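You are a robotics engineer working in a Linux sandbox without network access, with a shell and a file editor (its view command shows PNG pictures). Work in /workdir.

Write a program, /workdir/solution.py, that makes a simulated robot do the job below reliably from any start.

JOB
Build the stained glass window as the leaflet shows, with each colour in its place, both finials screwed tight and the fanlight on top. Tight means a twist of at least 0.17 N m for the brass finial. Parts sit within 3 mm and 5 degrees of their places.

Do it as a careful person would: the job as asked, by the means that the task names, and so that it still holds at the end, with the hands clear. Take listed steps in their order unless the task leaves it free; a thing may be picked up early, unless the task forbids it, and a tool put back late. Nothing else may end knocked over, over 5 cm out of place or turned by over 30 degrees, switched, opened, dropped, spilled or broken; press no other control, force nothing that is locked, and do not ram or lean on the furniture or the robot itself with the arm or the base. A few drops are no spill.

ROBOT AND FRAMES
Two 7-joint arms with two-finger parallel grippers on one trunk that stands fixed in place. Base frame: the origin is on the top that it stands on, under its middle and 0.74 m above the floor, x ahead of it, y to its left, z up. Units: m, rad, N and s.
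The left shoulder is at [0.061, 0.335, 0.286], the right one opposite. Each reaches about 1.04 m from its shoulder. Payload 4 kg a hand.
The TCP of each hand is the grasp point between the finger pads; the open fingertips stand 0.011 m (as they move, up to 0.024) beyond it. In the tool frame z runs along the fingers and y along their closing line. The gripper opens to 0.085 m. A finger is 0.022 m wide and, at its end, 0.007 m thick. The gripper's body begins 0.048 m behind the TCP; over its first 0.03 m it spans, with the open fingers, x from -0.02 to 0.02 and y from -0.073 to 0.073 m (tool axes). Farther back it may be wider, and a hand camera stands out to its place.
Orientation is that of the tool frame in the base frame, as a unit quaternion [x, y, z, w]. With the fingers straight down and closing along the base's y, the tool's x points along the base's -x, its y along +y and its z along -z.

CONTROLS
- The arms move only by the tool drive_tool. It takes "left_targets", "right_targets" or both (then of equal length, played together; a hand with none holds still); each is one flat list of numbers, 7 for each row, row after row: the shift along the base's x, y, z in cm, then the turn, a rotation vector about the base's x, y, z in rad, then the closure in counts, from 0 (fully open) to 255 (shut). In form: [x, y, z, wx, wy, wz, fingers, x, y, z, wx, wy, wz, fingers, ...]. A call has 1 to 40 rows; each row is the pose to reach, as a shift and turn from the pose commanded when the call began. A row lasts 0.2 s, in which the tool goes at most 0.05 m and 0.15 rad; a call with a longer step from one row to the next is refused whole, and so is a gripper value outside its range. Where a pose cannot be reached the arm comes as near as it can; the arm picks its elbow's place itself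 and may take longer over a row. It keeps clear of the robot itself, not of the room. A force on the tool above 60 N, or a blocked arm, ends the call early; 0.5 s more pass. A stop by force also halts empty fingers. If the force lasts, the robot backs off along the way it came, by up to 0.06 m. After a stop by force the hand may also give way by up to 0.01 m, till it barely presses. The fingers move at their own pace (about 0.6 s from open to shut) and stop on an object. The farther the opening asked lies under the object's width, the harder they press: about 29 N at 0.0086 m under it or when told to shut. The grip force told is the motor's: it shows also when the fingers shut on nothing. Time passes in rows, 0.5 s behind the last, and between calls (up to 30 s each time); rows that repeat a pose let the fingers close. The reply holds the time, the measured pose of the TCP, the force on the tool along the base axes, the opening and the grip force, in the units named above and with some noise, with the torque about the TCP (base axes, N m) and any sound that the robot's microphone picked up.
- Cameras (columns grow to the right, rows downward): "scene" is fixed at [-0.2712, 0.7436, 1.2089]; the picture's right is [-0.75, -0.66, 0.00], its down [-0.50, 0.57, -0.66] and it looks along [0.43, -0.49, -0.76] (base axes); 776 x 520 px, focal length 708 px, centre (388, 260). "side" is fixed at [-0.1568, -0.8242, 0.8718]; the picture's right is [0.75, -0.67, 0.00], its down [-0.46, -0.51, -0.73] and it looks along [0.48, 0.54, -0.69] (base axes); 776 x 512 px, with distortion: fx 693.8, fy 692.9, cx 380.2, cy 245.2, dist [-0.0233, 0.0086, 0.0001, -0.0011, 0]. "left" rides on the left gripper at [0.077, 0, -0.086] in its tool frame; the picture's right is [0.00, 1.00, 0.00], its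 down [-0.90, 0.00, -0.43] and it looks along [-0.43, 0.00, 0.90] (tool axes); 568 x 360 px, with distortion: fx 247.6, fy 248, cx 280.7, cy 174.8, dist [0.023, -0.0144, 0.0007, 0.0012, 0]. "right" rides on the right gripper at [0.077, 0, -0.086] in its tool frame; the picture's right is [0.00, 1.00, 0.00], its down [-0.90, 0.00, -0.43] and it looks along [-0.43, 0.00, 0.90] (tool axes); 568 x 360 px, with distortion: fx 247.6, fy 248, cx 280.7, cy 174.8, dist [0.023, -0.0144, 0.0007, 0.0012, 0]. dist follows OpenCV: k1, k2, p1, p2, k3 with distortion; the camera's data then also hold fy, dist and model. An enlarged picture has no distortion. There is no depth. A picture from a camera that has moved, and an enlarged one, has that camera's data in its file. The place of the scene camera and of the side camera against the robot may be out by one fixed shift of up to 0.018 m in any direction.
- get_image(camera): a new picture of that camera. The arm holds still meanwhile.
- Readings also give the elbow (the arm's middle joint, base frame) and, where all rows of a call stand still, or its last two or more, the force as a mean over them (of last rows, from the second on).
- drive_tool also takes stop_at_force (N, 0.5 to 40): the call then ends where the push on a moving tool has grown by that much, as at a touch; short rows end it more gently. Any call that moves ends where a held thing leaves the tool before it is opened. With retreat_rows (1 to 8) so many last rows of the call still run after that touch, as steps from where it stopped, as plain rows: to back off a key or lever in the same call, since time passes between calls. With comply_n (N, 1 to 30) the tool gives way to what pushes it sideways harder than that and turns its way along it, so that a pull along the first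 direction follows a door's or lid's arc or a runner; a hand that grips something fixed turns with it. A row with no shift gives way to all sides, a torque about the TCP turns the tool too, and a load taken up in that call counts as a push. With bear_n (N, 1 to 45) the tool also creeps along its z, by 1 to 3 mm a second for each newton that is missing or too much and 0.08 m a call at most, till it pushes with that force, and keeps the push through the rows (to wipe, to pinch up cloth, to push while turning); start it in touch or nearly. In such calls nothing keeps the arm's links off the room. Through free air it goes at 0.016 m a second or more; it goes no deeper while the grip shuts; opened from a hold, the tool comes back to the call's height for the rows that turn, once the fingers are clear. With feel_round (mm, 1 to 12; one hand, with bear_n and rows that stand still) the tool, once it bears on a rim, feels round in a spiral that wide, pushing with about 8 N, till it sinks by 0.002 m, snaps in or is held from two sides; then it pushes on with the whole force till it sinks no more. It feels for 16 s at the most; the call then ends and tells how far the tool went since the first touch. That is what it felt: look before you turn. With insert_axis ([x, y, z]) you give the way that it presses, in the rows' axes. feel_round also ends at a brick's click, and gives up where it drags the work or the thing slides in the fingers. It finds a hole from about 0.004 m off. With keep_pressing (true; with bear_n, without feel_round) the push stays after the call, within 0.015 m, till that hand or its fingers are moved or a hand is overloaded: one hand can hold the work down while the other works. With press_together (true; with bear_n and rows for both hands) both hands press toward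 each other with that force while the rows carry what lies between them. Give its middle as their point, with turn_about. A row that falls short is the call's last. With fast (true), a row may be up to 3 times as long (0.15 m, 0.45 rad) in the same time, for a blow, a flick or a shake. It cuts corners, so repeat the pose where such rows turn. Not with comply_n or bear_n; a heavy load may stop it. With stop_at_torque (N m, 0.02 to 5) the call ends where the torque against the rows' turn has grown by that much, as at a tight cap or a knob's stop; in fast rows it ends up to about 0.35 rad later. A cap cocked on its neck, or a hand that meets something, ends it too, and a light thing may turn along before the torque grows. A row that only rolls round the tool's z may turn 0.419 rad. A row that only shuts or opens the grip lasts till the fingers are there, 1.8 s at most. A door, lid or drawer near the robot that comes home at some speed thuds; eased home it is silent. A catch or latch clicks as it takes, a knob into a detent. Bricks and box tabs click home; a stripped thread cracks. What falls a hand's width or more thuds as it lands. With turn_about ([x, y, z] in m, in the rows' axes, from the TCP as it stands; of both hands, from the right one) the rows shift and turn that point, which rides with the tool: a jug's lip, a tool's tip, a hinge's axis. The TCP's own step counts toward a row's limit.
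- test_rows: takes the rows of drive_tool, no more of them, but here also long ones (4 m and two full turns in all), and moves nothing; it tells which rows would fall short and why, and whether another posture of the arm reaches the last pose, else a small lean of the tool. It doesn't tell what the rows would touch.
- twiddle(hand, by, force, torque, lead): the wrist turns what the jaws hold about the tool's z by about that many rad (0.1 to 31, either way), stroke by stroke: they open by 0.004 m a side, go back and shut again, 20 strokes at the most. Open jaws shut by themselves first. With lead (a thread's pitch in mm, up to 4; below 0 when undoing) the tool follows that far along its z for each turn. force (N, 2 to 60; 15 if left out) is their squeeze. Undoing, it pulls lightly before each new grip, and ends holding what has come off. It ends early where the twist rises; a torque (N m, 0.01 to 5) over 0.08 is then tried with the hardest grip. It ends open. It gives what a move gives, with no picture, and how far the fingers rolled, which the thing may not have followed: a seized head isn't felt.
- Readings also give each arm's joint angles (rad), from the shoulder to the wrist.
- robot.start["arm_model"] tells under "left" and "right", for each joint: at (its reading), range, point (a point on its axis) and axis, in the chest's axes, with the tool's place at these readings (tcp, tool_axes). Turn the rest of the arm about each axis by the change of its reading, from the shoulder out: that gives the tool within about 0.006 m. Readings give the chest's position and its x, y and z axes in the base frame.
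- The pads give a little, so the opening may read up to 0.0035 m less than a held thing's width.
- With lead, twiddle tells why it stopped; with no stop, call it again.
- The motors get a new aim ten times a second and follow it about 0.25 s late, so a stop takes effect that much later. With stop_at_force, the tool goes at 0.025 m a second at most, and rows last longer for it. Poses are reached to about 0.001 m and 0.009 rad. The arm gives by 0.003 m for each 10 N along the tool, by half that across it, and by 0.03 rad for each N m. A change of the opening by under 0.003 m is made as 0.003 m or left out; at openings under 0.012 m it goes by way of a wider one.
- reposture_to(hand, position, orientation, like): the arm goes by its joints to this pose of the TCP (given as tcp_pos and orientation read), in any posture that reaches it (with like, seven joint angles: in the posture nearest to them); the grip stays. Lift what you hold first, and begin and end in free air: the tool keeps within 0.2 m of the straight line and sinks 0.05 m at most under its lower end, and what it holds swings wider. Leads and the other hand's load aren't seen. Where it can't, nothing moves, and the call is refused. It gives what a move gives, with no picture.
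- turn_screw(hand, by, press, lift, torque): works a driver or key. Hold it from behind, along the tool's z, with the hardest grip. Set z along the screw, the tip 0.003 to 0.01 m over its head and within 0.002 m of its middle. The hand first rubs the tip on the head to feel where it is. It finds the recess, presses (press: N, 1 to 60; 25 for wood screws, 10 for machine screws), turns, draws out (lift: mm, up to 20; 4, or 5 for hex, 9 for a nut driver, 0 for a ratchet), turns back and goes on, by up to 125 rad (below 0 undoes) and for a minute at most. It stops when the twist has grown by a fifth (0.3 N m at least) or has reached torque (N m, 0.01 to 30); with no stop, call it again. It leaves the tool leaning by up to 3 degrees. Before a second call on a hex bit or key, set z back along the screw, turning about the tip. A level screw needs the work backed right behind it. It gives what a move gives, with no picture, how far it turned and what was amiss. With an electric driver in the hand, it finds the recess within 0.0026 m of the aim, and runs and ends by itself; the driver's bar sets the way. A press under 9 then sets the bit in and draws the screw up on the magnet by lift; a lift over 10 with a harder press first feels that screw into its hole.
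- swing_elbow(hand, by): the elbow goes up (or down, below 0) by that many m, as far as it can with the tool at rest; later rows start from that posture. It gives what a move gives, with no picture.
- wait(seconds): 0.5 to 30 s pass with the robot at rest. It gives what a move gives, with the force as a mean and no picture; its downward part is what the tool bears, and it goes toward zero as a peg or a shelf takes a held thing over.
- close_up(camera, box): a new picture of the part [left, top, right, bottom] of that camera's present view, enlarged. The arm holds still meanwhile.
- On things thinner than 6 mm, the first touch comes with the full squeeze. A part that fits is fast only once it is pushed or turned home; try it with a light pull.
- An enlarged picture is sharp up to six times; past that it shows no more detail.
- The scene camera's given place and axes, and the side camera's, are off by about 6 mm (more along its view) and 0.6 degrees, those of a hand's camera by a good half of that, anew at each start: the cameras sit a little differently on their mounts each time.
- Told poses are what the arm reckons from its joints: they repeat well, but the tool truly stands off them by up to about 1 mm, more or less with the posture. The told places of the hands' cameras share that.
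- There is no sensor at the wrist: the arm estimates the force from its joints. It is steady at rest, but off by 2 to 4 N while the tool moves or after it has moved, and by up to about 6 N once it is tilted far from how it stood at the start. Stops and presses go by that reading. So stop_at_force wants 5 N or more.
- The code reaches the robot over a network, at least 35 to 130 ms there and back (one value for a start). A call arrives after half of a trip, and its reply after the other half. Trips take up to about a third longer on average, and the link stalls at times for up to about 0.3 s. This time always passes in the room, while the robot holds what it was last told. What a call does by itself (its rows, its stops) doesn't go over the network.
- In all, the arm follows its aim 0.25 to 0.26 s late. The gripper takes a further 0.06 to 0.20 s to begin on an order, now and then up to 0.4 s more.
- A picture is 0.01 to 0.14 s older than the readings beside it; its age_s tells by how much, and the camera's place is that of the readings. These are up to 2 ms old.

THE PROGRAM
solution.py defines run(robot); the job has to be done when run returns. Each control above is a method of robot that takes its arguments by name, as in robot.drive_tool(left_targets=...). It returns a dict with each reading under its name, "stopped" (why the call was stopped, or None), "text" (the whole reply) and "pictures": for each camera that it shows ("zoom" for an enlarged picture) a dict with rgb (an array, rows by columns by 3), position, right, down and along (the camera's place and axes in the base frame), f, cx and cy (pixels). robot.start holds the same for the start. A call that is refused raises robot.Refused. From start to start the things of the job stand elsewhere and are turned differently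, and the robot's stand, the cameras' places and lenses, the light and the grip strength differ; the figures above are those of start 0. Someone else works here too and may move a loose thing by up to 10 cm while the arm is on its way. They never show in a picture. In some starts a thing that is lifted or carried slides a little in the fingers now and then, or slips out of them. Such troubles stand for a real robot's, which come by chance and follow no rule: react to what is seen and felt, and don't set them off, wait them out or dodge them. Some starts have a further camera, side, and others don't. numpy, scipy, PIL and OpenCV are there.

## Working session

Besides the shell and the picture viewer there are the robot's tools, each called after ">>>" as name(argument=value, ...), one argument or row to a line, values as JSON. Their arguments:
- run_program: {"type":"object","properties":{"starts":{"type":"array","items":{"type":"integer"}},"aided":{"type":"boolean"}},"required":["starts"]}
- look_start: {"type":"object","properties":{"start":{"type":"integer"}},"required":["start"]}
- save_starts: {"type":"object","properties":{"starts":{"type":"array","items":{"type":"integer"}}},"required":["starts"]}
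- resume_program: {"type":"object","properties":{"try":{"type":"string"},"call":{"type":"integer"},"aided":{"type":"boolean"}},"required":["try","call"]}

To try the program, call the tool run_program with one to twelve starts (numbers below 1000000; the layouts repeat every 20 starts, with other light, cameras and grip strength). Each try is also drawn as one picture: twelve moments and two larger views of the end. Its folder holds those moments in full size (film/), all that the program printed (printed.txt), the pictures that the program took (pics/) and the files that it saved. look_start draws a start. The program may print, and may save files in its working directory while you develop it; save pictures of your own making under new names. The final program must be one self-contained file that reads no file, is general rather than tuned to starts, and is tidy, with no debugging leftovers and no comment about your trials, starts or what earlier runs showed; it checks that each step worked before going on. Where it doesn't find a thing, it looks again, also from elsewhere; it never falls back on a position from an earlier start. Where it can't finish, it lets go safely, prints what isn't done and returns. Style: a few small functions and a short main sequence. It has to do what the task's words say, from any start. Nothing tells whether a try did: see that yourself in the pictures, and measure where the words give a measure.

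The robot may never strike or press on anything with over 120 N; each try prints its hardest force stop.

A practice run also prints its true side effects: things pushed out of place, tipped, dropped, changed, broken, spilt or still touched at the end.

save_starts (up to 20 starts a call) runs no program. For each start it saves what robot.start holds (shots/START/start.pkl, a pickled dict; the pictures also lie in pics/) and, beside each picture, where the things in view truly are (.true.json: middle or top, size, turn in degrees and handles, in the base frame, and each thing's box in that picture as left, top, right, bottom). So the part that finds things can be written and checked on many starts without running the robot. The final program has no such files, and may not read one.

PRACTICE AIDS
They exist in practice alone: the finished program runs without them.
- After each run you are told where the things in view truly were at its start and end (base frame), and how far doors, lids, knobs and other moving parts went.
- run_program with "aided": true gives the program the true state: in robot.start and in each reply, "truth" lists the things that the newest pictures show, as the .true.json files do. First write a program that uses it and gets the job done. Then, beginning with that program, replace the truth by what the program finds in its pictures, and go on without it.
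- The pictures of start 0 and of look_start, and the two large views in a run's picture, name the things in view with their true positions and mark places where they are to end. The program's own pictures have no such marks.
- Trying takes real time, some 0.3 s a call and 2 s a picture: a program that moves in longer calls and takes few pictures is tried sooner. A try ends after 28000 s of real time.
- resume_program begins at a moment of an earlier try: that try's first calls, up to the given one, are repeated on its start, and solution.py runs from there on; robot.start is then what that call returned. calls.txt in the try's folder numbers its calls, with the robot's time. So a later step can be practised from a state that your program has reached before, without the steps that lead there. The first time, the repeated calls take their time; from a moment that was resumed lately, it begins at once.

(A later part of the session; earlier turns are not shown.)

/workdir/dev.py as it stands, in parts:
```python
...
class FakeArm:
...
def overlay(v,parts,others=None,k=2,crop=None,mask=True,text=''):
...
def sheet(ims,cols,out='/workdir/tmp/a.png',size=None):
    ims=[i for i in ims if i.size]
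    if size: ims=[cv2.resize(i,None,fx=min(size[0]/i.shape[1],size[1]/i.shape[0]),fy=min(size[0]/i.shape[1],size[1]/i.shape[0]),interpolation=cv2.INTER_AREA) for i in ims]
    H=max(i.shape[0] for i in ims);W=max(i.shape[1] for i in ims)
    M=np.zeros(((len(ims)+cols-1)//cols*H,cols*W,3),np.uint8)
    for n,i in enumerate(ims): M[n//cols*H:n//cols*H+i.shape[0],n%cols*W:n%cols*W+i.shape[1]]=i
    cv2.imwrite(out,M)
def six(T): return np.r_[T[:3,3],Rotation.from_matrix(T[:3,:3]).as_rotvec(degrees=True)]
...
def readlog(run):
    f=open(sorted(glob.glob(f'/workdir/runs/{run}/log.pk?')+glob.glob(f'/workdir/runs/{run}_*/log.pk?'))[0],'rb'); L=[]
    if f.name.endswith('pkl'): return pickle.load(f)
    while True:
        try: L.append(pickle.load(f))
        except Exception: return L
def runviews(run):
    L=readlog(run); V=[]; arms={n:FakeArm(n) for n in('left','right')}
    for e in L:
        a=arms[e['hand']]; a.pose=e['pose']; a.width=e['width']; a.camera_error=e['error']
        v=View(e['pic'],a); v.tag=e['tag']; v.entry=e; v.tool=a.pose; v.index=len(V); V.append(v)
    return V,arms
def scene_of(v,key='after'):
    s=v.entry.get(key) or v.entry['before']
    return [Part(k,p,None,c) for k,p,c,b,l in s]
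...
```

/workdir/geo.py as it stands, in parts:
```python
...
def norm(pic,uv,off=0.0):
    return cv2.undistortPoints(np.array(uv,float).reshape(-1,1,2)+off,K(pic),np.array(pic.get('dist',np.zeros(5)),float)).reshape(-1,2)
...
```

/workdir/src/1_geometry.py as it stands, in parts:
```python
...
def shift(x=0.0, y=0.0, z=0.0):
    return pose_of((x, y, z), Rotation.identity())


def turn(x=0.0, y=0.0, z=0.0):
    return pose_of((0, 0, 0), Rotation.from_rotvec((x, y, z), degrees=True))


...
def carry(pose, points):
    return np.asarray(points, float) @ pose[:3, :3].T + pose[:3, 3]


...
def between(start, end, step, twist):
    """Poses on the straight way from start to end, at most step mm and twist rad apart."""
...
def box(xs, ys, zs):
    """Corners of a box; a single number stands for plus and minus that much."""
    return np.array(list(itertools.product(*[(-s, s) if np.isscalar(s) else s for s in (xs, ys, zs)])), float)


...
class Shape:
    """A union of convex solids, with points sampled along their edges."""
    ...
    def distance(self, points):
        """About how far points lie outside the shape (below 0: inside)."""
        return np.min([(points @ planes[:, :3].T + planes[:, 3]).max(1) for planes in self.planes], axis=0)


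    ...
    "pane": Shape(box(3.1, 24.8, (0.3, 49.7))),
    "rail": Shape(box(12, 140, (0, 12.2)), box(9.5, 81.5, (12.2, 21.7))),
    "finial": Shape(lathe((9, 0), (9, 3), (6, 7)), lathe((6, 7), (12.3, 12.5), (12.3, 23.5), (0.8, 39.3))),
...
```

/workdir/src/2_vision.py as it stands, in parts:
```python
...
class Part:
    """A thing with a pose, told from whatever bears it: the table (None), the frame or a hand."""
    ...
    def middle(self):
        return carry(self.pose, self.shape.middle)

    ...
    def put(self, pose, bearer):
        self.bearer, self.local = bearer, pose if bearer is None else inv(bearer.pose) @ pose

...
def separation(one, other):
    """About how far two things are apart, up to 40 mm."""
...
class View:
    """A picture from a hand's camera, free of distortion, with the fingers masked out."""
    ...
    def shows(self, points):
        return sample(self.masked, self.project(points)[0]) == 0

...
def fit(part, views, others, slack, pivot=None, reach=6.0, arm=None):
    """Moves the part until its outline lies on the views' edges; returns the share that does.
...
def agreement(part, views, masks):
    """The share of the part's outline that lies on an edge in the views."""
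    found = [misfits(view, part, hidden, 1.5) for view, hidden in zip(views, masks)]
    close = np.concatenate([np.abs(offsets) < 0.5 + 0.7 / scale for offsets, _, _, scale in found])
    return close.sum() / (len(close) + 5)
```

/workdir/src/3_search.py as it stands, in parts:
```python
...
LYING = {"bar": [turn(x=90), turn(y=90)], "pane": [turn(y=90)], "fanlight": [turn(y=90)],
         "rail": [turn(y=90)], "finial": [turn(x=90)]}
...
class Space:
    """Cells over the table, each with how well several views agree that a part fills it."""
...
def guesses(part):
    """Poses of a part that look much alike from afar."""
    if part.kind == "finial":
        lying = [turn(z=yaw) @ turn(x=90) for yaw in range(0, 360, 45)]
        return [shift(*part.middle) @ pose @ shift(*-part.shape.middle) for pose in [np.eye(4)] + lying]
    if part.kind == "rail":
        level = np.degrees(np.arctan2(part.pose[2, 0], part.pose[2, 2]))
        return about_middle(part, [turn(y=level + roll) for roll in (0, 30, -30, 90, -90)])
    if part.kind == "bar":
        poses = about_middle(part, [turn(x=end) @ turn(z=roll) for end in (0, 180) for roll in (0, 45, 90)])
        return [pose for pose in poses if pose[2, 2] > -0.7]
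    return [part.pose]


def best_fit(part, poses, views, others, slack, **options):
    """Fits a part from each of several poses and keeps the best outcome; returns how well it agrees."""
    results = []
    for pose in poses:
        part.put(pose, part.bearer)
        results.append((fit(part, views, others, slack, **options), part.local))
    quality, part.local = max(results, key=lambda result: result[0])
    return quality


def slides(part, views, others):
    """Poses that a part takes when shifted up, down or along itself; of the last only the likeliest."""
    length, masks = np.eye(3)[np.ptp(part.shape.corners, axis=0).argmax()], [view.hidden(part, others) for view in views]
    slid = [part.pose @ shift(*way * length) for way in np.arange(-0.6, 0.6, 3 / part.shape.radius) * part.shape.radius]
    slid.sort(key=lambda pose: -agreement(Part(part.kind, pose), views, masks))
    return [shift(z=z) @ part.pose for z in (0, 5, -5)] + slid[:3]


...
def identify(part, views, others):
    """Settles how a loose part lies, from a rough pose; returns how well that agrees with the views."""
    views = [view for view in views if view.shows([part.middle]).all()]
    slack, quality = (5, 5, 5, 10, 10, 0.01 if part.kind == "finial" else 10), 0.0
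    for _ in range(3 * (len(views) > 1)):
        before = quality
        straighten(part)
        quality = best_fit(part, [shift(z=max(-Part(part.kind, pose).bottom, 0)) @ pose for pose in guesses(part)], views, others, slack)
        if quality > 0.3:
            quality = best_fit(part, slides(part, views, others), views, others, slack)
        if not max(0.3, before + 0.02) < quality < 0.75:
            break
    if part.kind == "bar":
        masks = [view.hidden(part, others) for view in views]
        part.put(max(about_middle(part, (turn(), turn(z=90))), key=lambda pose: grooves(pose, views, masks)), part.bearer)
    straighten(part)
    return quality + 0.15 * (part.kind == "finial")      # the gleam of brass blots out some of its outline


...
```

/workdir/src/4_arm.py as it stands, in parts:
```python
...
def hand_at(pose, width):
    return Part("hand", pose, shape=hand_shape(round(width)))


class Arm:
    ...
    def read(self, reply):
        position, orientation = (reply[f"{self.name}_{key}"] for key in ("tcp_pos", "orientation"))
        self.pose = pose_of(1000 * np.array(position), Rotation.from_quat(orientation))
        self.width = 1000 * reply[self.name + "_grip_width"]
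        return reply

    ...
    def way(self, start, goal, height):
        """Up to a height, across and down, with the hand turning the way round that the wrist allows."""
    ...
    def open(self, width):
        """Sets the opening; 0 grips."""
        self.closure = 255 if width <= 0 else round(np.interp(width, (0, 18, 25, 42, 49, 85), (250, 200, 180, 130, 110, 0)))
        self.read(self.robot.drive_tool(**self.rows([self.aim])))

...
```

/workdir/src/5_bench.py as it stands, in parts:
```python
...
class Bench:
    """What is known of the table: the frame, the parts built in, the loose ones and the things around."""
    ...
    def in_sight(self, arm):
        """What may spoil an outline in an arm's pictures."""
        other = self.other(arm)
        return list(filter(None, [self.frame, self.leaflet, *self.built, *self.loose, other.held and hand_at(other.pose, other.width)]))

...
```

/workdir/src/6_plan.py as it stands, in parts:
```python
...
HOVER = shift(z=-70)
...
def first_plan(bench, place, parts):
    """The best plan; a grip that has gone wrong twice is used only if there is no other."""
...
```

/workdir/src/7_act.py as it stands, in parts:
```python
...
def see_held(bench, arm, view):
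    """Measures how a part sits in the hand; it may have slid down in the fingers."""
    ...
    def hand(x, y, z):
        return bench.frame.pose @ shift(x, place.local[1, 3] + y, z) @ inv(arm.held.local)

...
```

View /workdir/tmp/b.png

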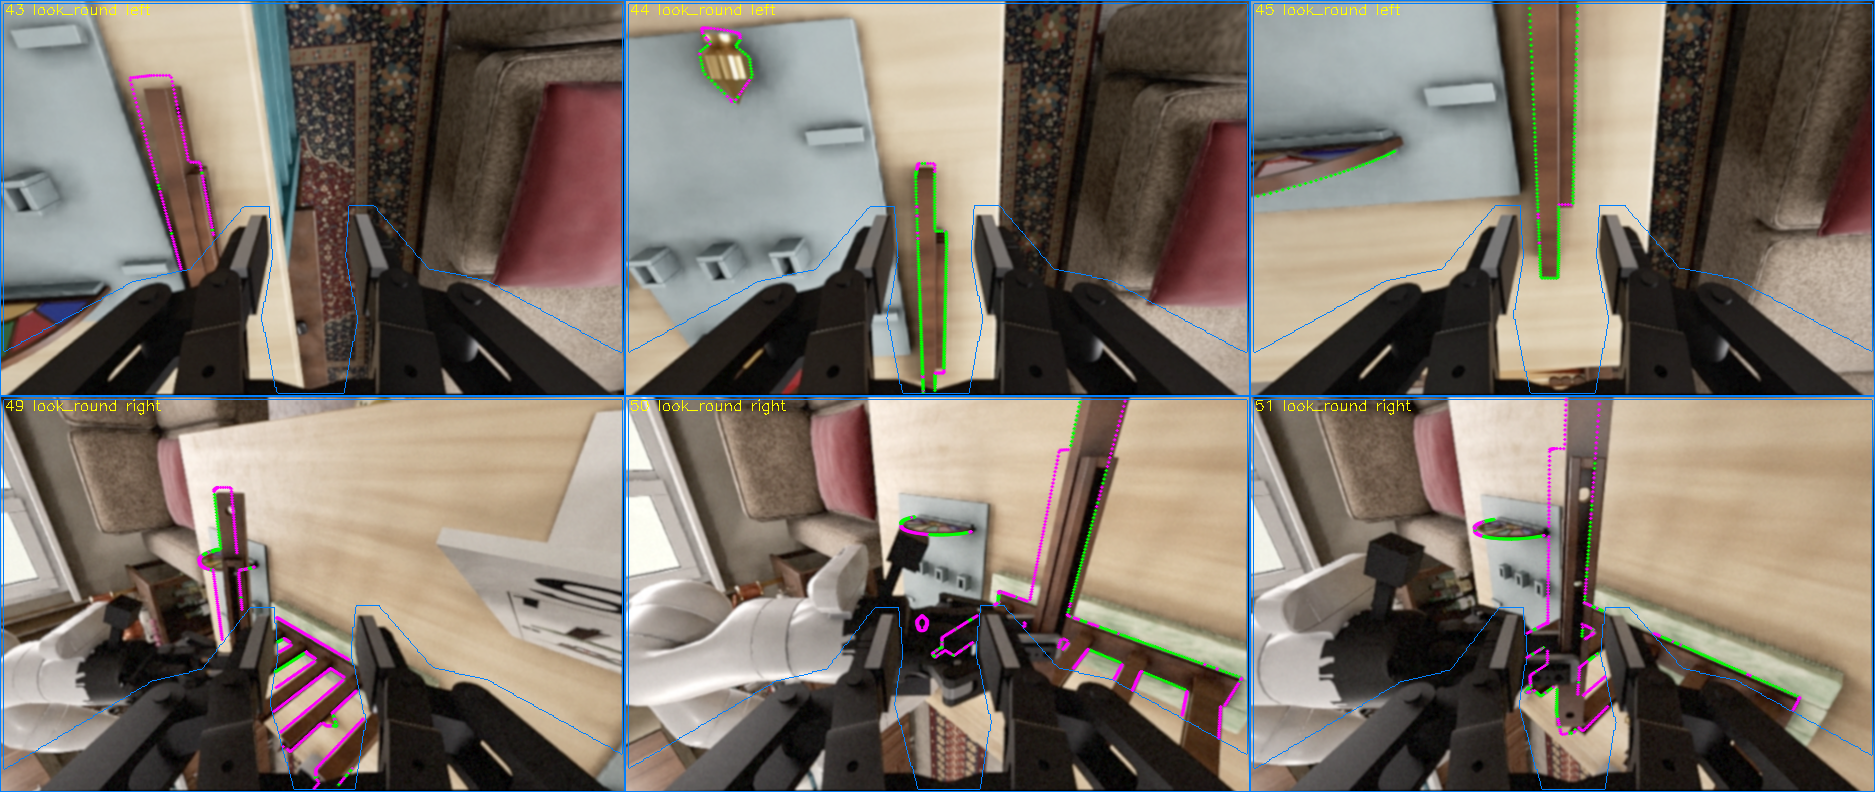

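View /workdir/tmp/a.png

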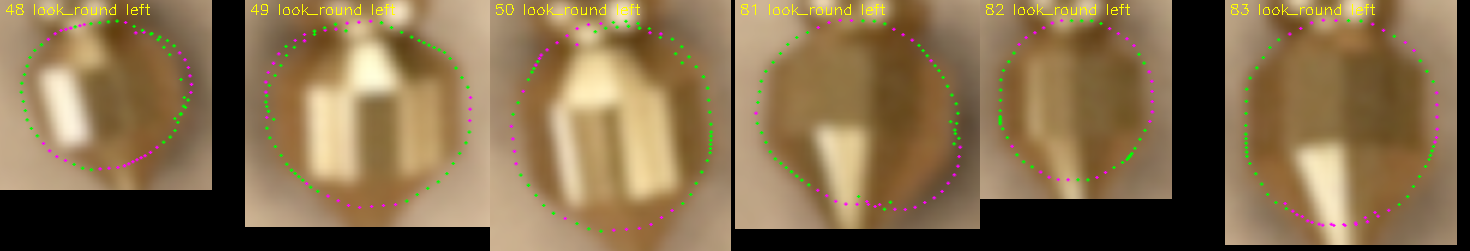

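```bash
cd /workdir && python3 - <<'EOF'
def sub(f, a, b):
    s=open(f).read(); assert s.count(a)==1, (f,a,s.count(a)); open(f,'w').write(s.replace(a,b))
sub('src/3_search.py','''        lying = [turn(z=yaw) @ turn(x=90) for yaw in range(0, 360, 45)]
        return [shift(*part.middle) @ pose @ shift(*-part.shape.middle) for pose in [np.eye(4)] + lying]
''','''        lying = [turn(z=yaw) @ turn(x=90) for yaw in range(0, 360, 30)]
        return [part.pose] + [shift(*part.middle) @ pose @ shift(*-part.shape.middle) for pose in [np.eye(4)] + lying]
''')
sub('src/3_search.py','''    results = []
    for pose in poses:
        part.put(pose, part.bearer)
        results.append((fit(part, views, others, slack, **options), part.local))
    quality, part.local = max(results, key=lambda result: result[0])
    return quality
''','''    results = []
    for _ in range(rounds):
        for pose in poses:
            part.put(pose, part.bearer)
            results.append((fit(part, views, others, slack, **options) + min(part.bottom + 2, 0) / 30, part.pose))
        results.sort(key=lambda result: -result[0])
        poses = [pose for _, pose in results[:3]]
    part.put(poses[0], part.bearer)
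    return results[0][0]
''')
sub('src/3_search.py','def best_fit(part, poses, views, others, slack, **options):','def best_fit(part, poses, views, others, slack, rounds=1, **options):')
sub('src/3_search.py','''def slides(part, views, others):
    """Poses that a part takes when shifted up, down or along itself; of the last only the likeliest."""''','''def slid_along(part, views, others):
    """The pose in which a part agrees best with the views when it is shifted along itself."""''')
sub('src/3_search.py','''    slid.sort(key=lambda pose: -agreement(Part(part.kind, pose), views, masks))
    return [shift(z=z) @ part.pose for z in (0, 5, -5)] + slid[:3]
''','''    return max([part.pose] + slid, key=lambda pose: agreement(Part(part.kind, pose), views, masks))
''')
sub('src/3_search.py','np.arange(-0.6, 0.6, 3 / part.shape.radius)','np.arange(-0.6, 0.6, 2 / part.shape.radius)')
sub('src/3_search.py','''    views = [view for view in views if view.shows([part.middle]).all()]
    slack,''','''    views = [view for view in views if view.shows(carry(part.pose, part.shape.edges)).mean() > 0.3]
    slack,''')
sub('src/3_search.py','''        quality = best_fit(part, [shift(z=max(-Part(part.kind, pose).bottom, 0)) @ pose for pose in guesses(part)], views, others, slack)
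        if quality > 0.3:
            quality = best_fit(part, slides(part, views, others), views, others, slack)
''','''        poses = [shift(z=max(-Part(part.kind, pose).bottom, 0)) @ pose for pose in guesses(part)]
        poses += [shift(z=-drop) @ part.pose for drop in (8, 16) if part.bearer]
        quality = best_fit(part, poses, views, others, slack, rounds=1 + (part.kind == "finial"))
        if quality > 0.3:
            best_fit(part, [shift(z=z) @ slid for slid in [slid_along(part, views, others)] for z in (0, 5, -5)], views, others, slack)
            quality = best_fit(part, [slid_along(part, views, others)], views, others, slack, reach=3)
''')
EOF
cat > tmp/reg.py <<'EOF'
# reg.py kind RUN...: re-runs identify on every logged inspection
import sys,time
from dev import *
kind=sys.argv[1]
for run in sys.argv[2:]:
    L=readlog(run); groups=[]; cur=[]
    for i,e in enumerate(L):
        if e['tag']=='look_round': cur.append(i)
        else:
            if cur: groups.append(cur)
            cur=[]
        if cur and 'after' in e and len(cur)>=3: groups.append(cur); cur=[]
    for g in groups:
        V=[]
        for i in g:
            e=L[i]; a=FakeArm(e['hand']); a.pose=e['pose']; a.width=e['width']; a.camera_error=e['error']; V.append(View(e['pic'],a)); V[-1].entry=e
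        P=scene_of(V[0],'before'); tip=carry(V[-1].entry['pose'],(0,0,82))
        c=[p for p in P if p.kind in LYING]; p=min(c,key=lambda p:p.shape.distance(carry(inv(p.pose),[tip]))[0])
        if p.kind!=kind: continue
        Q=scene_of(V[-1],'after'); old=min((q for q in Q if q.kind==kind),key=lambda q:norm(q.middle-p.middle))
        m=p.middle; u=p.pose[:3,2].copy(); t=time.time(); q=identify(p,V,P)
        print(run,g[0],len(g),'prior',m.round(),u.round(1),'old',old.middle.round(1),old.pose[:3,2].round(2),'NEW',p.middle.round(1),p.pose[:3,2],round(q,2),'%.1fs'%(time.time()-t))
EOF
(./py tmp/reg.py rail 018_start{1,2,4,5,8,11} 017_start{1,2,7} > tmp/r1.txt &  ./py tmp/reg.py finial 018_start{5,11} > tmp/r2.txt; wait); cat tmp/r1.txt tmp/r2.txt | tr -s ' '
```

```text
018_start1 43 3 prior [463. 436. 13.] [ 0.1 1. -0.1] old [455.9 436.1 22.2] [0.07 1. 0.03] NEW [463. 435.4 14.7] [0.07 1. 0.05] 0.81 0.7s
018_start1 46 3 prior [456. 436. 22.] [0.1 1. 0. ] old [457.9 436. 23.2] [0.07 1. 0.03] NEW [463.1 435.9 13.6] [0.07 0.99 0.12] 0.85 0.7s
018_start1 49 3 prior [532. -27. 197.] [-0. -0.7 0.7] old [530.4 -29.2 195.3] [0.03 0.57 0.82] NEW [530. -29.2 195.4] [0.03 0.56 0.83] 0.27 0.1s
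018_start2 43 3 prior [446. 401. 20.] [-0. -0. 1.] old [445.7 405. 18.7] [-0.13 0.01 0.99] NEW [445.4 400.7 18.6] [-0.13 0.02 0.99] 0.74 1.4s
018_start4 43 3 prior [381. 430. 25.] [ 0. -0. 1.] old [378.1 430.5 27.5] [-0.01 -0.14 0.99] NEW [380.9 431.6 23.4] [-0.03 0.18 0.98] 0.81 0.7s
018_start4 67 3 prior [518. 82. 17.] [-0.1 -0. 1. ] old [519.1 76.1 14.6] [-0.16 -0.02 0.99] NEW [519. 83.2 15.1] [-0.15 -0.02 0.99] 0.77 0.7s
018_start4 91 3 prior [519. 92. 15.] [ 0.2 -0. 1. ] old [516.5 90.2 13.1] [-0.17 -0.01 0.99] NEW [516.5 91. 14.5] [-0.16 -0.03 0.99] 0.88 0.7s
018_start4 115 3 prior [522. 88. 15.] [ 0.1 -0. 1. ] old [520.2 86.6 12.9] [-0.17 -0.01 0.98] NEW [520.2 88.1 14.3] [-0.16 -0.03 0.99] 0.88 0.7s
018_start5 43 3 prior [380. 430. 28.] [ 0. -0. 1.] old [377.5 429.6 25.5] [ 0. -0.14 0.99] NEW [379.9 430.3 27.3] [ 0. -0.05 1. ] 0.91 0.6s
018_start8 43 3 prior [379. 431. 29.] [ 0. -0. 1.] old [378.6 429.4 27.8] [ 0. -0.14 0.99] NEW [379.5 430. 28.9] [ 0. -0.04 1. ] 0.97 0.7s
018_start11 43 3 prior [380. 429. 29.] [-0. -0.2 1. ] old [380.6 430.1 28.3] [ 0. -0.02 1. ] NEW [380.6 430.1 28.4] [ 0. -0.02 1. ] 0.95 0.8s
017_start1 61 3 prior [463. 435. 14.] [ 0.1 1. -0.1] old [462.3 435.8 13.3] [0.08 0.99 0.12] NEW [462.2 435.8 13.4] [0.07 0.99 0.12] 0.9 0.7s
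017_start1 64 3 prior [531. -29. 194.] [ 0. -0.7 0.7] old [529.1 -29.4 192.7] [ 0.01 -0.72 0.69] NEW [528.5 -29.3 192.7] [ 0.01 -0.72 0.69] 0.82 0.6s
017_start2 43 3 prior [446. 401. 19.] [-0. -0. 1.] old [446. 408.5 16.6] [-0.21 0.03 0.98] NEW [443.2 352.7 18.2] [-0.15 0.03 0.99] 0.77 0.7s
017_start2 64 3 prior [446. 401. 20.] [ 0. -0. 1.] old [446.7 400.4 20.4] [ 0.01 -0.01 1. ] NEW [446.7 400.5 20.4] [ 0.01 -0.01 1. ] 0.88 0.7s
017_start7 43 3 prior [347. 351. 24.] [-0.5 0. 0.9] old [347. 349. 21.2] [-0.55 -0. 0.83] NEW [347. 348.5 21.2] [-0.55 -0. 0.83] 0.81 0.6s
017_start7 67 3 prior [410. 84. 16.] [ 0. -0. 1.] old [409.1 84.8 14.2] [-0.14 -0.04 0.99] NEW [409.1 84.8 14.2] [-0.14 -0.04 0.99] 0.81 0.7s
017_start7 198 3 prior [656. 324. 15.] [ 1. -0. 0.2] old [655.3 321.9 16.4] [-0.59 -0.04 0.8 ] NEW [655.3 323.5 17.7] [-0.98 -0. -0.19] 0.22 0.1s
018_start5 48 3 prior [290. 275. 27.] [ 0. -0. 1.] old [290. 275.2 27.6] [0. 0.01 1. ] NEW [290. 275.2 27.6] [0. 0.01 1. ] 1.02 0.5s
018_start5 53 3 prior [204. 377. 13.] [-0.2 -1. 0.1] old [204.6 376.5 12.6] [-0.26 -0.97 0. ] NEW [204.5 376.4 12.6] [-0.26 -0.97 0. ] 0.87 1.0s
018_start5 74 5 prior [204. 377. 13.] [-0.2 -1. -0. ] old [204.8 376. 12.3] [-0.25 -0.97 -0.02] NEW [204.8 376.1 12.3] [-0.25 -0.97 -0.03] 0.91 0.8s
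018_start5 79 2 prior [205. 376. 12.] [-0.2 -1. -0. ] old [204.8 376. 12.3] [-0.25 -0.97 -0.04] NEW [204.7 375.7 12.1] [-0.26 -0.96 -0.1 ] 1.0 0.3s
018_start5 117 3 prior [204. 378. 15.] [0.1 0. 1. ] old [204.6 376.1 12.1] [-0.23 -0.97 0. ] NEW [204.6 376.2 12.2] [-0.24 -0.97 -0.01] 0.9 0.9s
018_start11 48 3 prior [242. 66. 13.] [-0.5 -0.9 -0.1] old [243.3 67.1 15.5] [-0.06 0.06 1. ] NEW [242.8 65.4 13.1] [-0.43 -0.9 -0.06] 0.9 0.4s
018_start11 51 3 prior [243. 67. 16.] [-0.1 0.1 1. ] old [243.6 66.6 14.6] [ 0.04 -0.01 1. ] NEW [243.2 65.1 12.3] [-0.45 -0.89 -0.02] 1.04 0.4s
018_start11 54 3 prior [244. 67. 15.] [ 0. -0. 1.] old [243.2 65.3 13. ] [-0.45 -0.89 0.07] NEW [243.1 64.8 13.4] [-0.44 -0.9 0.03] 0.95 0.5s
018_start11 75 3 prior [242. 66. 13.] [-0.5 -0.9 -0.1] old [243.3 66.5 14.6] [ 0.05 -0.11 0.99] NEW [243. 65.6 13. ] [-0.43 -0.9 -0.06] 0.87 0.9s
018_start11 78 3 prior [243. 67. 15.] [ 0.1 -0.1 1. ] old [243.3 65.6 13. ] [-0.44 -0.89 0.1 ] NEW [243.4 64.7 13.3] [-0.42 -0.91 0.04] 0.92 0.5s
018_start11 81 3 prior [243. 66. 13.] [-0.4 -0.9 0.1] old [243.5 66.6 14.9] [0.08 0.05 1. ] NEW [242.4 64.4 13.4] [-0.44 -0.9 0.02] 0.96 0.5s
018_start11 104 3 prior [ 274. -261. 13.] [-0.7 -0.7 -0.1] old [ 274.2 -261.5 12.2] [-0.65 -0.76 -0.06] NEW [ 274.3 -261.4 12.5] [-0.65 -0.76 -0.07] 0.93 0.4s
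018_start11 107 3 prior [ 274. -262. 12.] [-0.6 -0.8 -0.1] old [ 274.2 -261.3 12.7] [-0.65 -0.76 -0.06] NEW [ 273.9 -261.3 12.9] [-0.66 -0.75 -0.04] 0.94 0.4s
018_start11 110 3 prior [518. -59. 13.] [-0. -1. -0.] old [521. -55.5 14. ] [ 0.74 0.67 -0.04] NEW [520.9 -55.5 14.5] [ 0.75 0.66 -0.06] 0.35 0.3s
018_start11 131 3 prior [541. -61. 12.] [ 0. -1. -0.2] old [540.7 -61.8 11.9] [-0.03 -1. 0.07] NEW [540.7 -61.8 11.6] [-0.03 -1. 0.08] 0.96 0.5s
018_start11 134 3 prior [541. -62. 12.] [-0. -1. 0.1] old [540.7 -61.6 12.5] [-0.03 -1. 0.01] NEW [540.6 -61.6 12.2] [-0.04 -1. -0.01] 0.94 0.5s
018_start11 137 3 prior [518. -39. 19.] [-0. 0. 1.] old [518.8 -38.8 19. ] [ 0.01 -0.01 1. ] NEW [518.8 -38.8 19.2] [ 0.01 -0.01 1. ] 0.94 0.5s
018_start11 140 3 prior [519. -39. 19.] [ 0. -0. 1.] old [518.7 -38.3 18.8] [ 0. -0.01 1. ] NEW [518.4 -37.9 18.8] [-0.02 -0.01 1. ] 0.99 0.4s
018_start11 145 3 prior [200. 342. 13.] [-1. 0.1 -0.2] old [199.3 343.6 9.8] [ 0.11 -0.17 0.98] NEW [200.5 342.4 11.1] [-0.95 0.22 -0.23] 0.68 0.9s
018_start11 148 3 prior [199. 344. 10.] [ 0.1 -0.2 1. ] old [200.7 343. 10.9] [-0.99 -0.03 -0.12] NEW [200.4 342.6 9.9] [-0.94 -0.22 -0.26] 0.62 0.9s
018_start11 151 3 prior [201. 343. 11.] [-1. -0. -0.1] old [201.2 343.4 11.1] [-0.99 0.02 -0.17] NEW [201.9 343.1 12.1] [-0.95 0.06 -0.3 ] 0.67 0.9s
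```

```bash
cd /workdir && python3 - <<'EOF'
def sub(f, a, b):
    s=open(f).read(); assert s.count(a)==1, (f,a,s.count(a)); open(f,'w').write(s.replace(a,b))
sub('src/1_geometry.py','Shape(box(12, 140, (0, 12.2)), box(9.5, 81.5, (12.2, 21.7)))','Shape(box(12, 140, (0, 14)), box(9.5, 81.5, (14, 24)))')
EOF
./py tmp/reg.py rail 018_start{1,2,4,5,8,11} 017_start{1,2,7} | tr -s ' ' | sed 's/prior.*old/old/'
cat > tmp/t22.py <<'EOF'
from dev import *
ims=[]
for run,idx in (('018_start1',(43,44,45)),('018_start4',(67,68,69)),('018_start5',(43,44,45))):
    V,A=runviews(run); vs=[V[i] for i in idx]; P=scene_of(vs[0],'before'); p=[q for q in P if q.kind=='rail'][0]
    identify(p,vs,P); ims+=[overlay(v,[p],P,k=3.5,crop=p,mask=False)[:800] for v in vs]; del V
sheet(ims,9,size=(260,800))
EOF
./py tmp/t22.py
```

```text
018_start1 43 3 old [456. 437.2 22.3] [0.07 1. 0.03] NEW [463.6 435. 11.3] [ 0.07 1. -0.02] 0.91 0.6s
018_start1 46 3 old [457.9 437.1 23.2] [0.07 1. 0.03] NEW [463.6 435. 11.4] [ 0.07 1. -0.01] 0.9 0.7s
018_start1 49 3 old [530.4 -28.5 196.3] [0.03 0.57 0.82] NEW [526.4 -28.9 197.4] [0.01 0.55 0.84] 0.28 0.1s
018_start2 43 3 old [445.5 405. 19.9] [-0.13 0.01 0.99] NEW [446. 400.8 19.8] [0.02 0.01 1. ] 0.84 0.7s
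018_start4 43 3 old [378.1 430.4 28.7] [-0.01 -0.14 0.99] NEW [381.1 430.8 27.8] [0. 0.01 1. ] 0.97 0.7s
018_start4 67 3 old [518.9 76.1 15.8] [-0.16 -0.02 0.99] NEW [519.5 83.1 16.9] [ 0.07 -0.03 1. ] 0.76 0.7s
018_start4 91 3 old [516.3 90.2 14.2] [-0.17 -0.01 0.99] NEW [516.7 90.9 15.2] [-0.14 -0.04 0.99] 0.86 0.7s
018_start4 115 3 old [520. 86.6 14. ] [-0.17 -0.01 0.98] NEW [520.4 88.2 15.6] [-0.13 -0.03 0.99] 0.86 0.7s
018_start5 43 3 old [377.5 429.5 26.7] [ 0. -0.14 0.99] NEW [379.8 430.3 27. ] [0. 0.01 1. ] 0.94 0.7s
018_start8 43 3 old [378.6 429.3 28.9] [ 0. -0.14 0.99] NEW [379.4 429.9 28.6] [-0. 0.01 1. ] 0.96 0.7s
018_start11 43 3 old [380.6 430. 29.5] [ 0. -0.02 1. ] NEW [380.5 430. 27.6] [ 0. -0. 1.] 0.95 0.7s
017_start1 61 3 old [462.3 436.9 13.4] [0.08 0.99 0.12] NEW [463.5 434.6 10.6] [ 0.07 1. -0.02] 0.94 0.7s
017_start1 64 3 old [529.1 -30.2 193.5] [ 0.01 -0.72 0.69] NEW [529. -29.1 192.3] [ 0.01 -0.67 0.74] 0.75 1.2s
017_start2 43 3 old [445.8 408.6 17.7] [-0.21 0.03 0.98] NEW [446.6 400.3 20.1] [ 0.01 -0. 1. ] 0.9 0.7s
017_start2 64 3 old [446.7 400.4 21.6] [ 0.01 -0.01 1. ] NEW [446.7 401.2 19.7] [ 0.01 -0. 1. ] 0.89 0.7s
017_start7 43 3 old [346.4 349. 22.2] [-0.55 -0. 0.83] NEW [346.6 349.4 23.6] [-0.38 0.02 0.93] 0.98 0.7s
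017_start7 67 3 old [408.9 84.7 15.4] [-0.14 -0.04 0.99] NEW [409.8 84.6 15.7] [ 0.02 -0.04 1. ] 0.83 0.8s
017_start7 198 3 old [654.6 321.9 17.3] [-0.59 -0.04 0.8 ] NEW [656.8 326.8 17.6] [-0.99 0.01 -0.15] 0.24 0.2s
```

View /workdir/tmp/a.png

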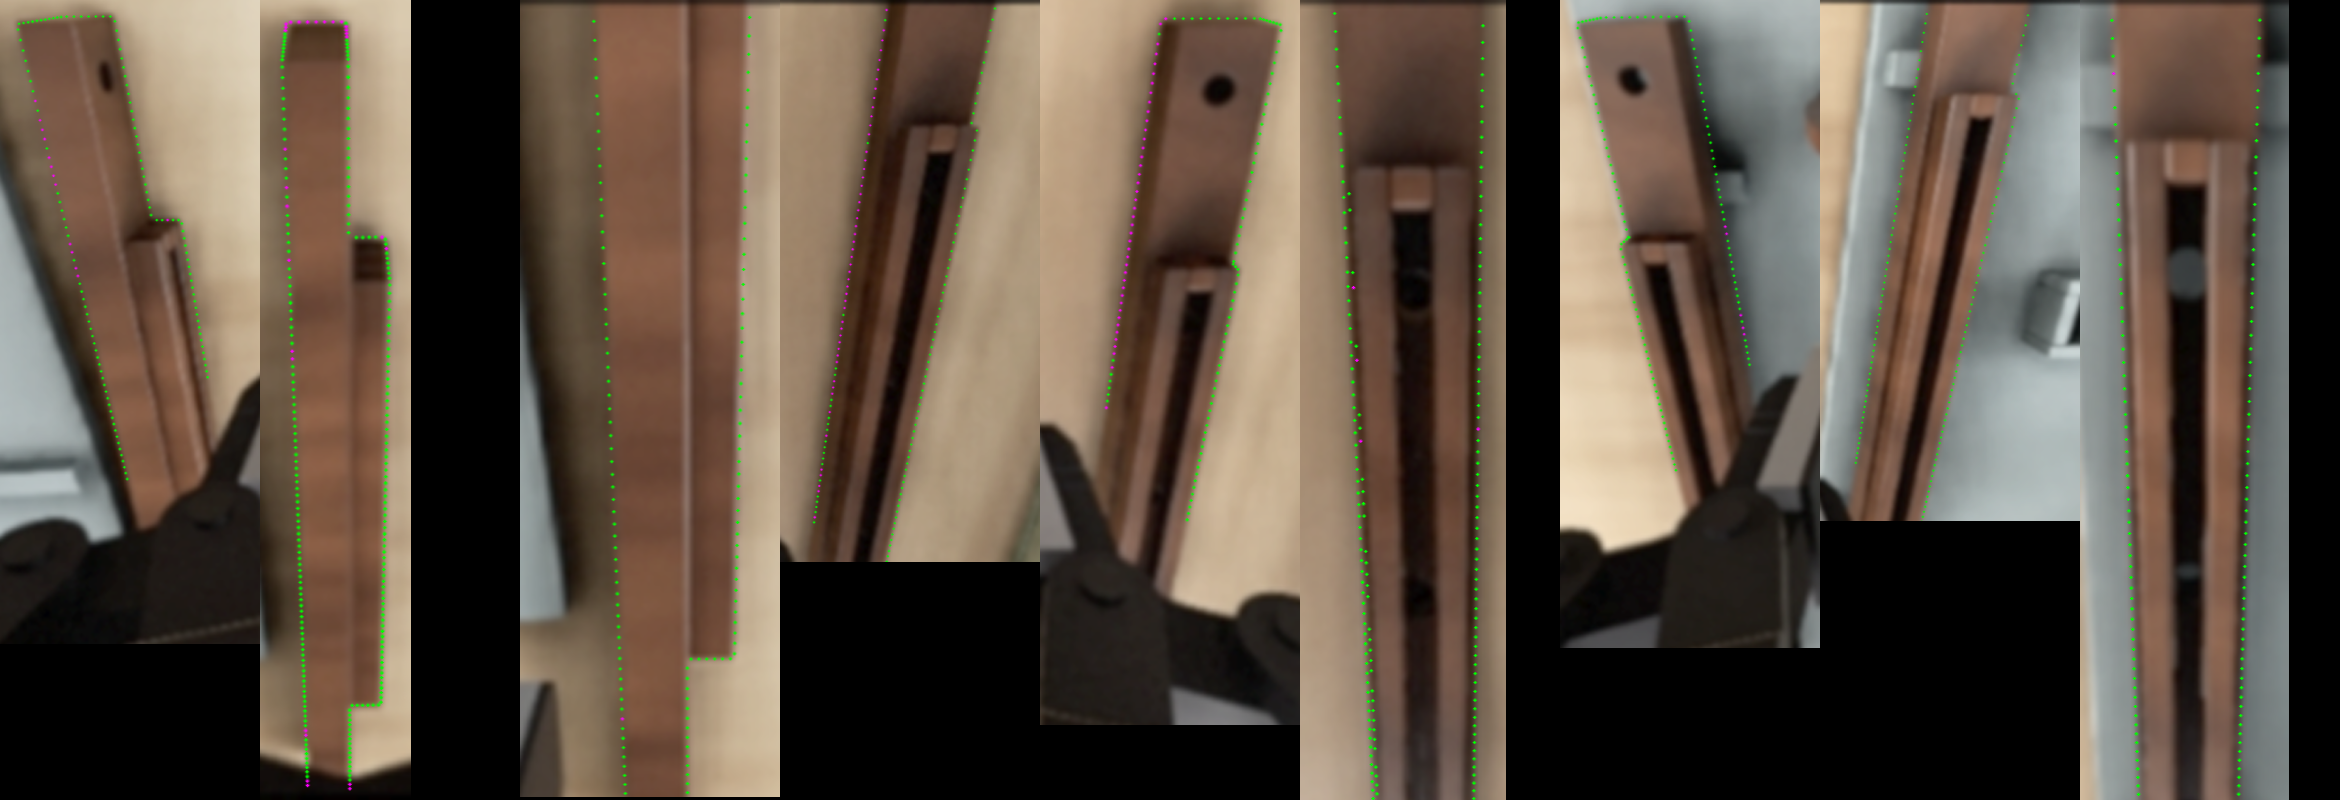

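```bash
cd /workdir && cat > tmp/t23.py <<'EOF'
import sys
from dev import *
# held views: overlay nominal ('before') held pose and refit
run=sys.argv[1]; L=readlog(run); ims=[]
for i in map(int,sys.argv[2:]):
    e=L[i]; a=FakeArm(e['hand']); a.pose=e['pose']; a.width=e['width']; a.camera_error=e['error']; v=View(e['pic'],a); v.entry=e
    P=scene_of(v,'before'); k=[n for n,s in enumerate(e['before']) if s[3]==e['hand']][0]; p=P[k]; p.put(a.pose@e['before'][k][4],a); a.held=p
    ims.append(overlay(v,[p],P,k=3,text=f'{i} nominal')[:1000,560:1130])
    b=types.SimpleNamespace(in_sight=lambda arm:P); m=p.local
    q=see_held(b,a,v); print(i,p,q,six(inv(m)@p.local))
    ims.append(overlay(v,[p],P,k=3)[:1000,560:1130])
sheet(ims,6,size=(330,600))
EOF
./py tmp/t23.py 018_start11 31 36 41
```

```text
31 bar 0.7964071856287425 [ -0.05  -1.9  -17.28  -0.92   0.08   0.01]
36 bar 0.7806451612903226 [ 0.75 -2.87 -1.44 -1.25 -0.18  0.06]
41 bar 0.7908496732026143 [ 0.66  0.11 -7.84 -0.15 -0.14  0.02]
```

View /workdir/tmp/a.png

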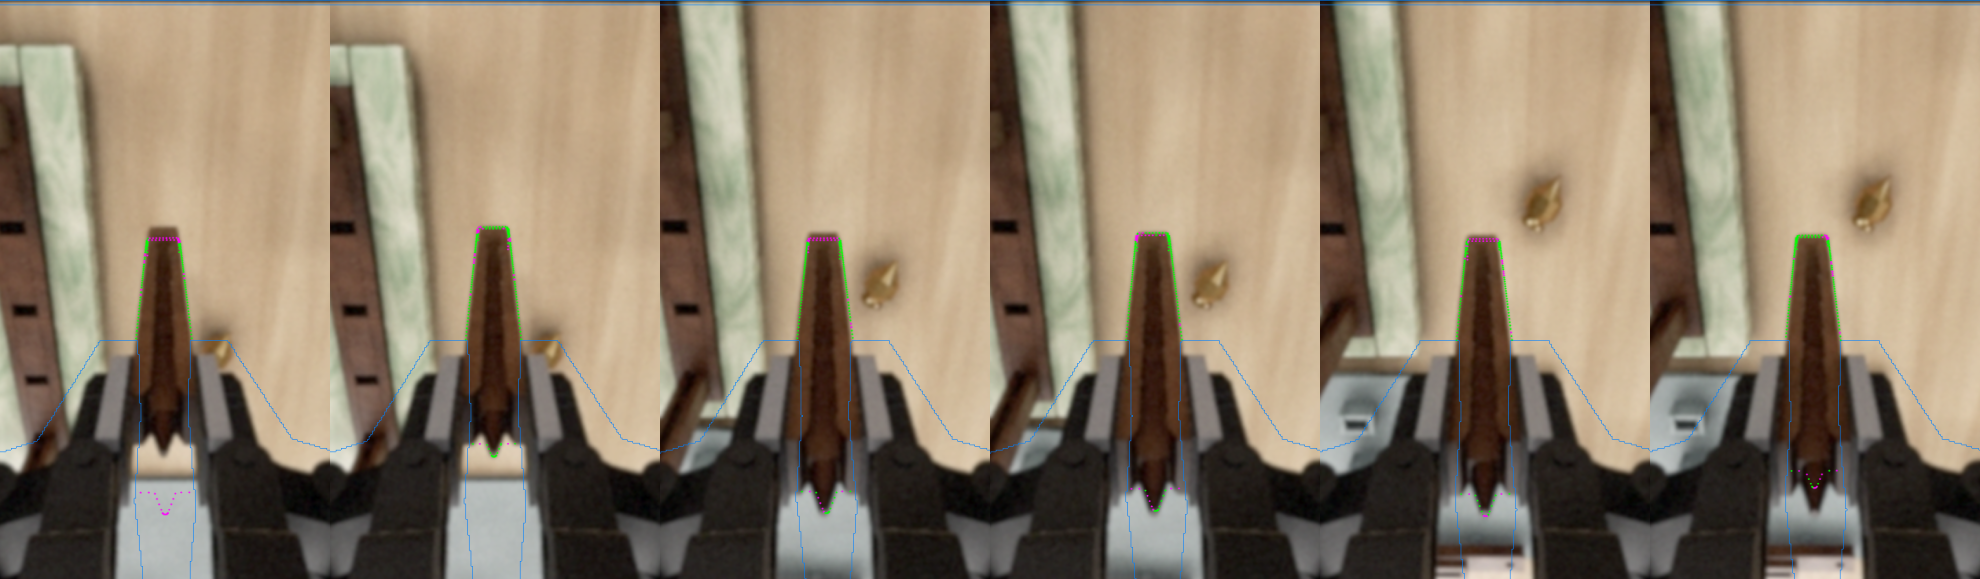

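```bash
cd /workdir && cat >> dev.py <<'EOF'
class FakeRobot:
    class Refused(Exception): pass
    start={f'{n}_{k}':v for n in('left','right') for k,v in dict(tcp_pos=[.3,.62*(1 if n=='left' else -1),.43],orientation=[1,0,0,0],grip_width=.085).items()}
    def test_rows(s,**k): return dict(text='every row is in reach')
def bench_of(entry,key='before',filled=None):
    b=Bench(FakeRobot()); S=entry[key]
    b.frame.local=S[0][1]; b.leaflet=Part('leaflet',S[1][1])
    for k,p,c,bearer,l in S[2:]:
        if bearer=='frame': b.built.append(Part(k,l,b.frame,c))
        else: b.loose.append(Part(k,p,None,c))
    for a in b.arms:
        a.pose=a.aim=a.rest; a.park=lambda:True
        if a.name==entry['hand']: a.pose=a.aim=entry['pose']; a.width=entry['width']
    return b
EOF
cat > tmp/t24.py <<'EOF'
from dev import *
L=readlog('018_start11'); b=bench_of(L[56],'after'); arm=b.arms[0]
part=min((p for p in b.loose if p.kind=='finial'),key=lambda p:p.middle[1])
place=[p for p in b.open_places if p.kind=='finial'][0]
plan=first_plan(b,place,[part]); print(plan.purpose,six(plan.hand),six(arm.aim))
goal=plan.hand@HOVER
def worst(pose): 
    h=hand_at(pose,40); return min((round(separation(h,t)),t.kind) for t in b.in_sight(arm)+b.fixtures)
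for start in (arm.aim,arm.rest):
  for h in (0,200,440):
    path=arm.way(start,goal,h); print(h,[worst(p) for a,c in zip([start]+path,path) for p in between(a,c,60,.4)])
for r in ('018_start11','018_start1','017_start7'):
    V,A=runviews(r); print(Space(V[:18]).table[[0,-1]]); del V
EOF
./py tmp/t24.py | cut -c1-420
```

```text
set down [ 238.61   57.16   25.88 -131.34  -77.57  -47.98] [ 243.8    65.6    93.1  -126.86  127.21    0.72]
0 [(40, 'bar'), (40, 'bar'), (40, 'bar'), (39, 'finial'), (8, 'robot'), (-42, 'robot'), (-34, 'robot'), (21, 'robot'), (23, 'robot'), (23, 'robot')]
200 [(40, 'bar'), (40, 'bar'), (40, 'bar'), (40, 'bar'), (40, 'bar'), (8, 'robot'), (-42, 'robot'), (-34, 'robot'), (21, 'robot'), (40, 'bar'), (38, 'robot'), (26, 'robot'), (23, 'robot')]
440 [(40, 'bar'), (40, 'bar'), (40, 'bar'), (40, 'bar'), (40, 'bar'), (40, 'bar'), (40, 'bar'), (40, 'bar'), (40, 'bar'), (26, 'robot'), (-13, 'robot'), (-19, 'robot'), (21, 'robot'), (40, 'bar'), (40, 'bar'), (40, 'bar'), (40, 'bar'), (40, 'bar'), (40, 'bar'), (32, 'robot'), (23, 'robot')]
0 [(40, 'bar'), (40, 'bar'), (40, 'bar'), (40, 'bar'), (40, 'bar'), (40, 'bar'), (40, 'bar'), (29, 'robot'), (33, 'robot'), (6, 'robot'), (3, 'robot'), (33, 'robot'), (23, 'robot'), (23, 'robot')]
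200 [(40, 'bar'), (40, 'bar'), (40, 'bar'), (40, 'bar'), (40, 'bar'), (40, 'bar'), (37, 'robot'), (40, 'bar'), (14, 'robot'), (1, 'robot'), (30, 'robot'), (40, 'bar'), (38, 'robot'), (26, 'robot'), (23, 'robot')]
440 [(40, 'bar'), (40, 'bar'), (40, 'bar'), (40, 'bar'), (40, 'bar'), (40, 'bar'), (40, 'bar'), (40, 'bar'), (23, 'robot'), (9, 'robot'), (30, 'robot'), (40, 'bar'), (40, 'bar'), (40, 'bar'), (40, 'bar'), (40, 'bar'), (40, 'bar'), (32, 'robot'), (23, 'robot')]
[[  70. -640.    0.]
 [ 666.  552.    0.]]
[[  70. -640.    0.]
 [ 666.  500.    0.]]
[[  70. -640.    0.]
 [ 650.  548.    0.]]
```

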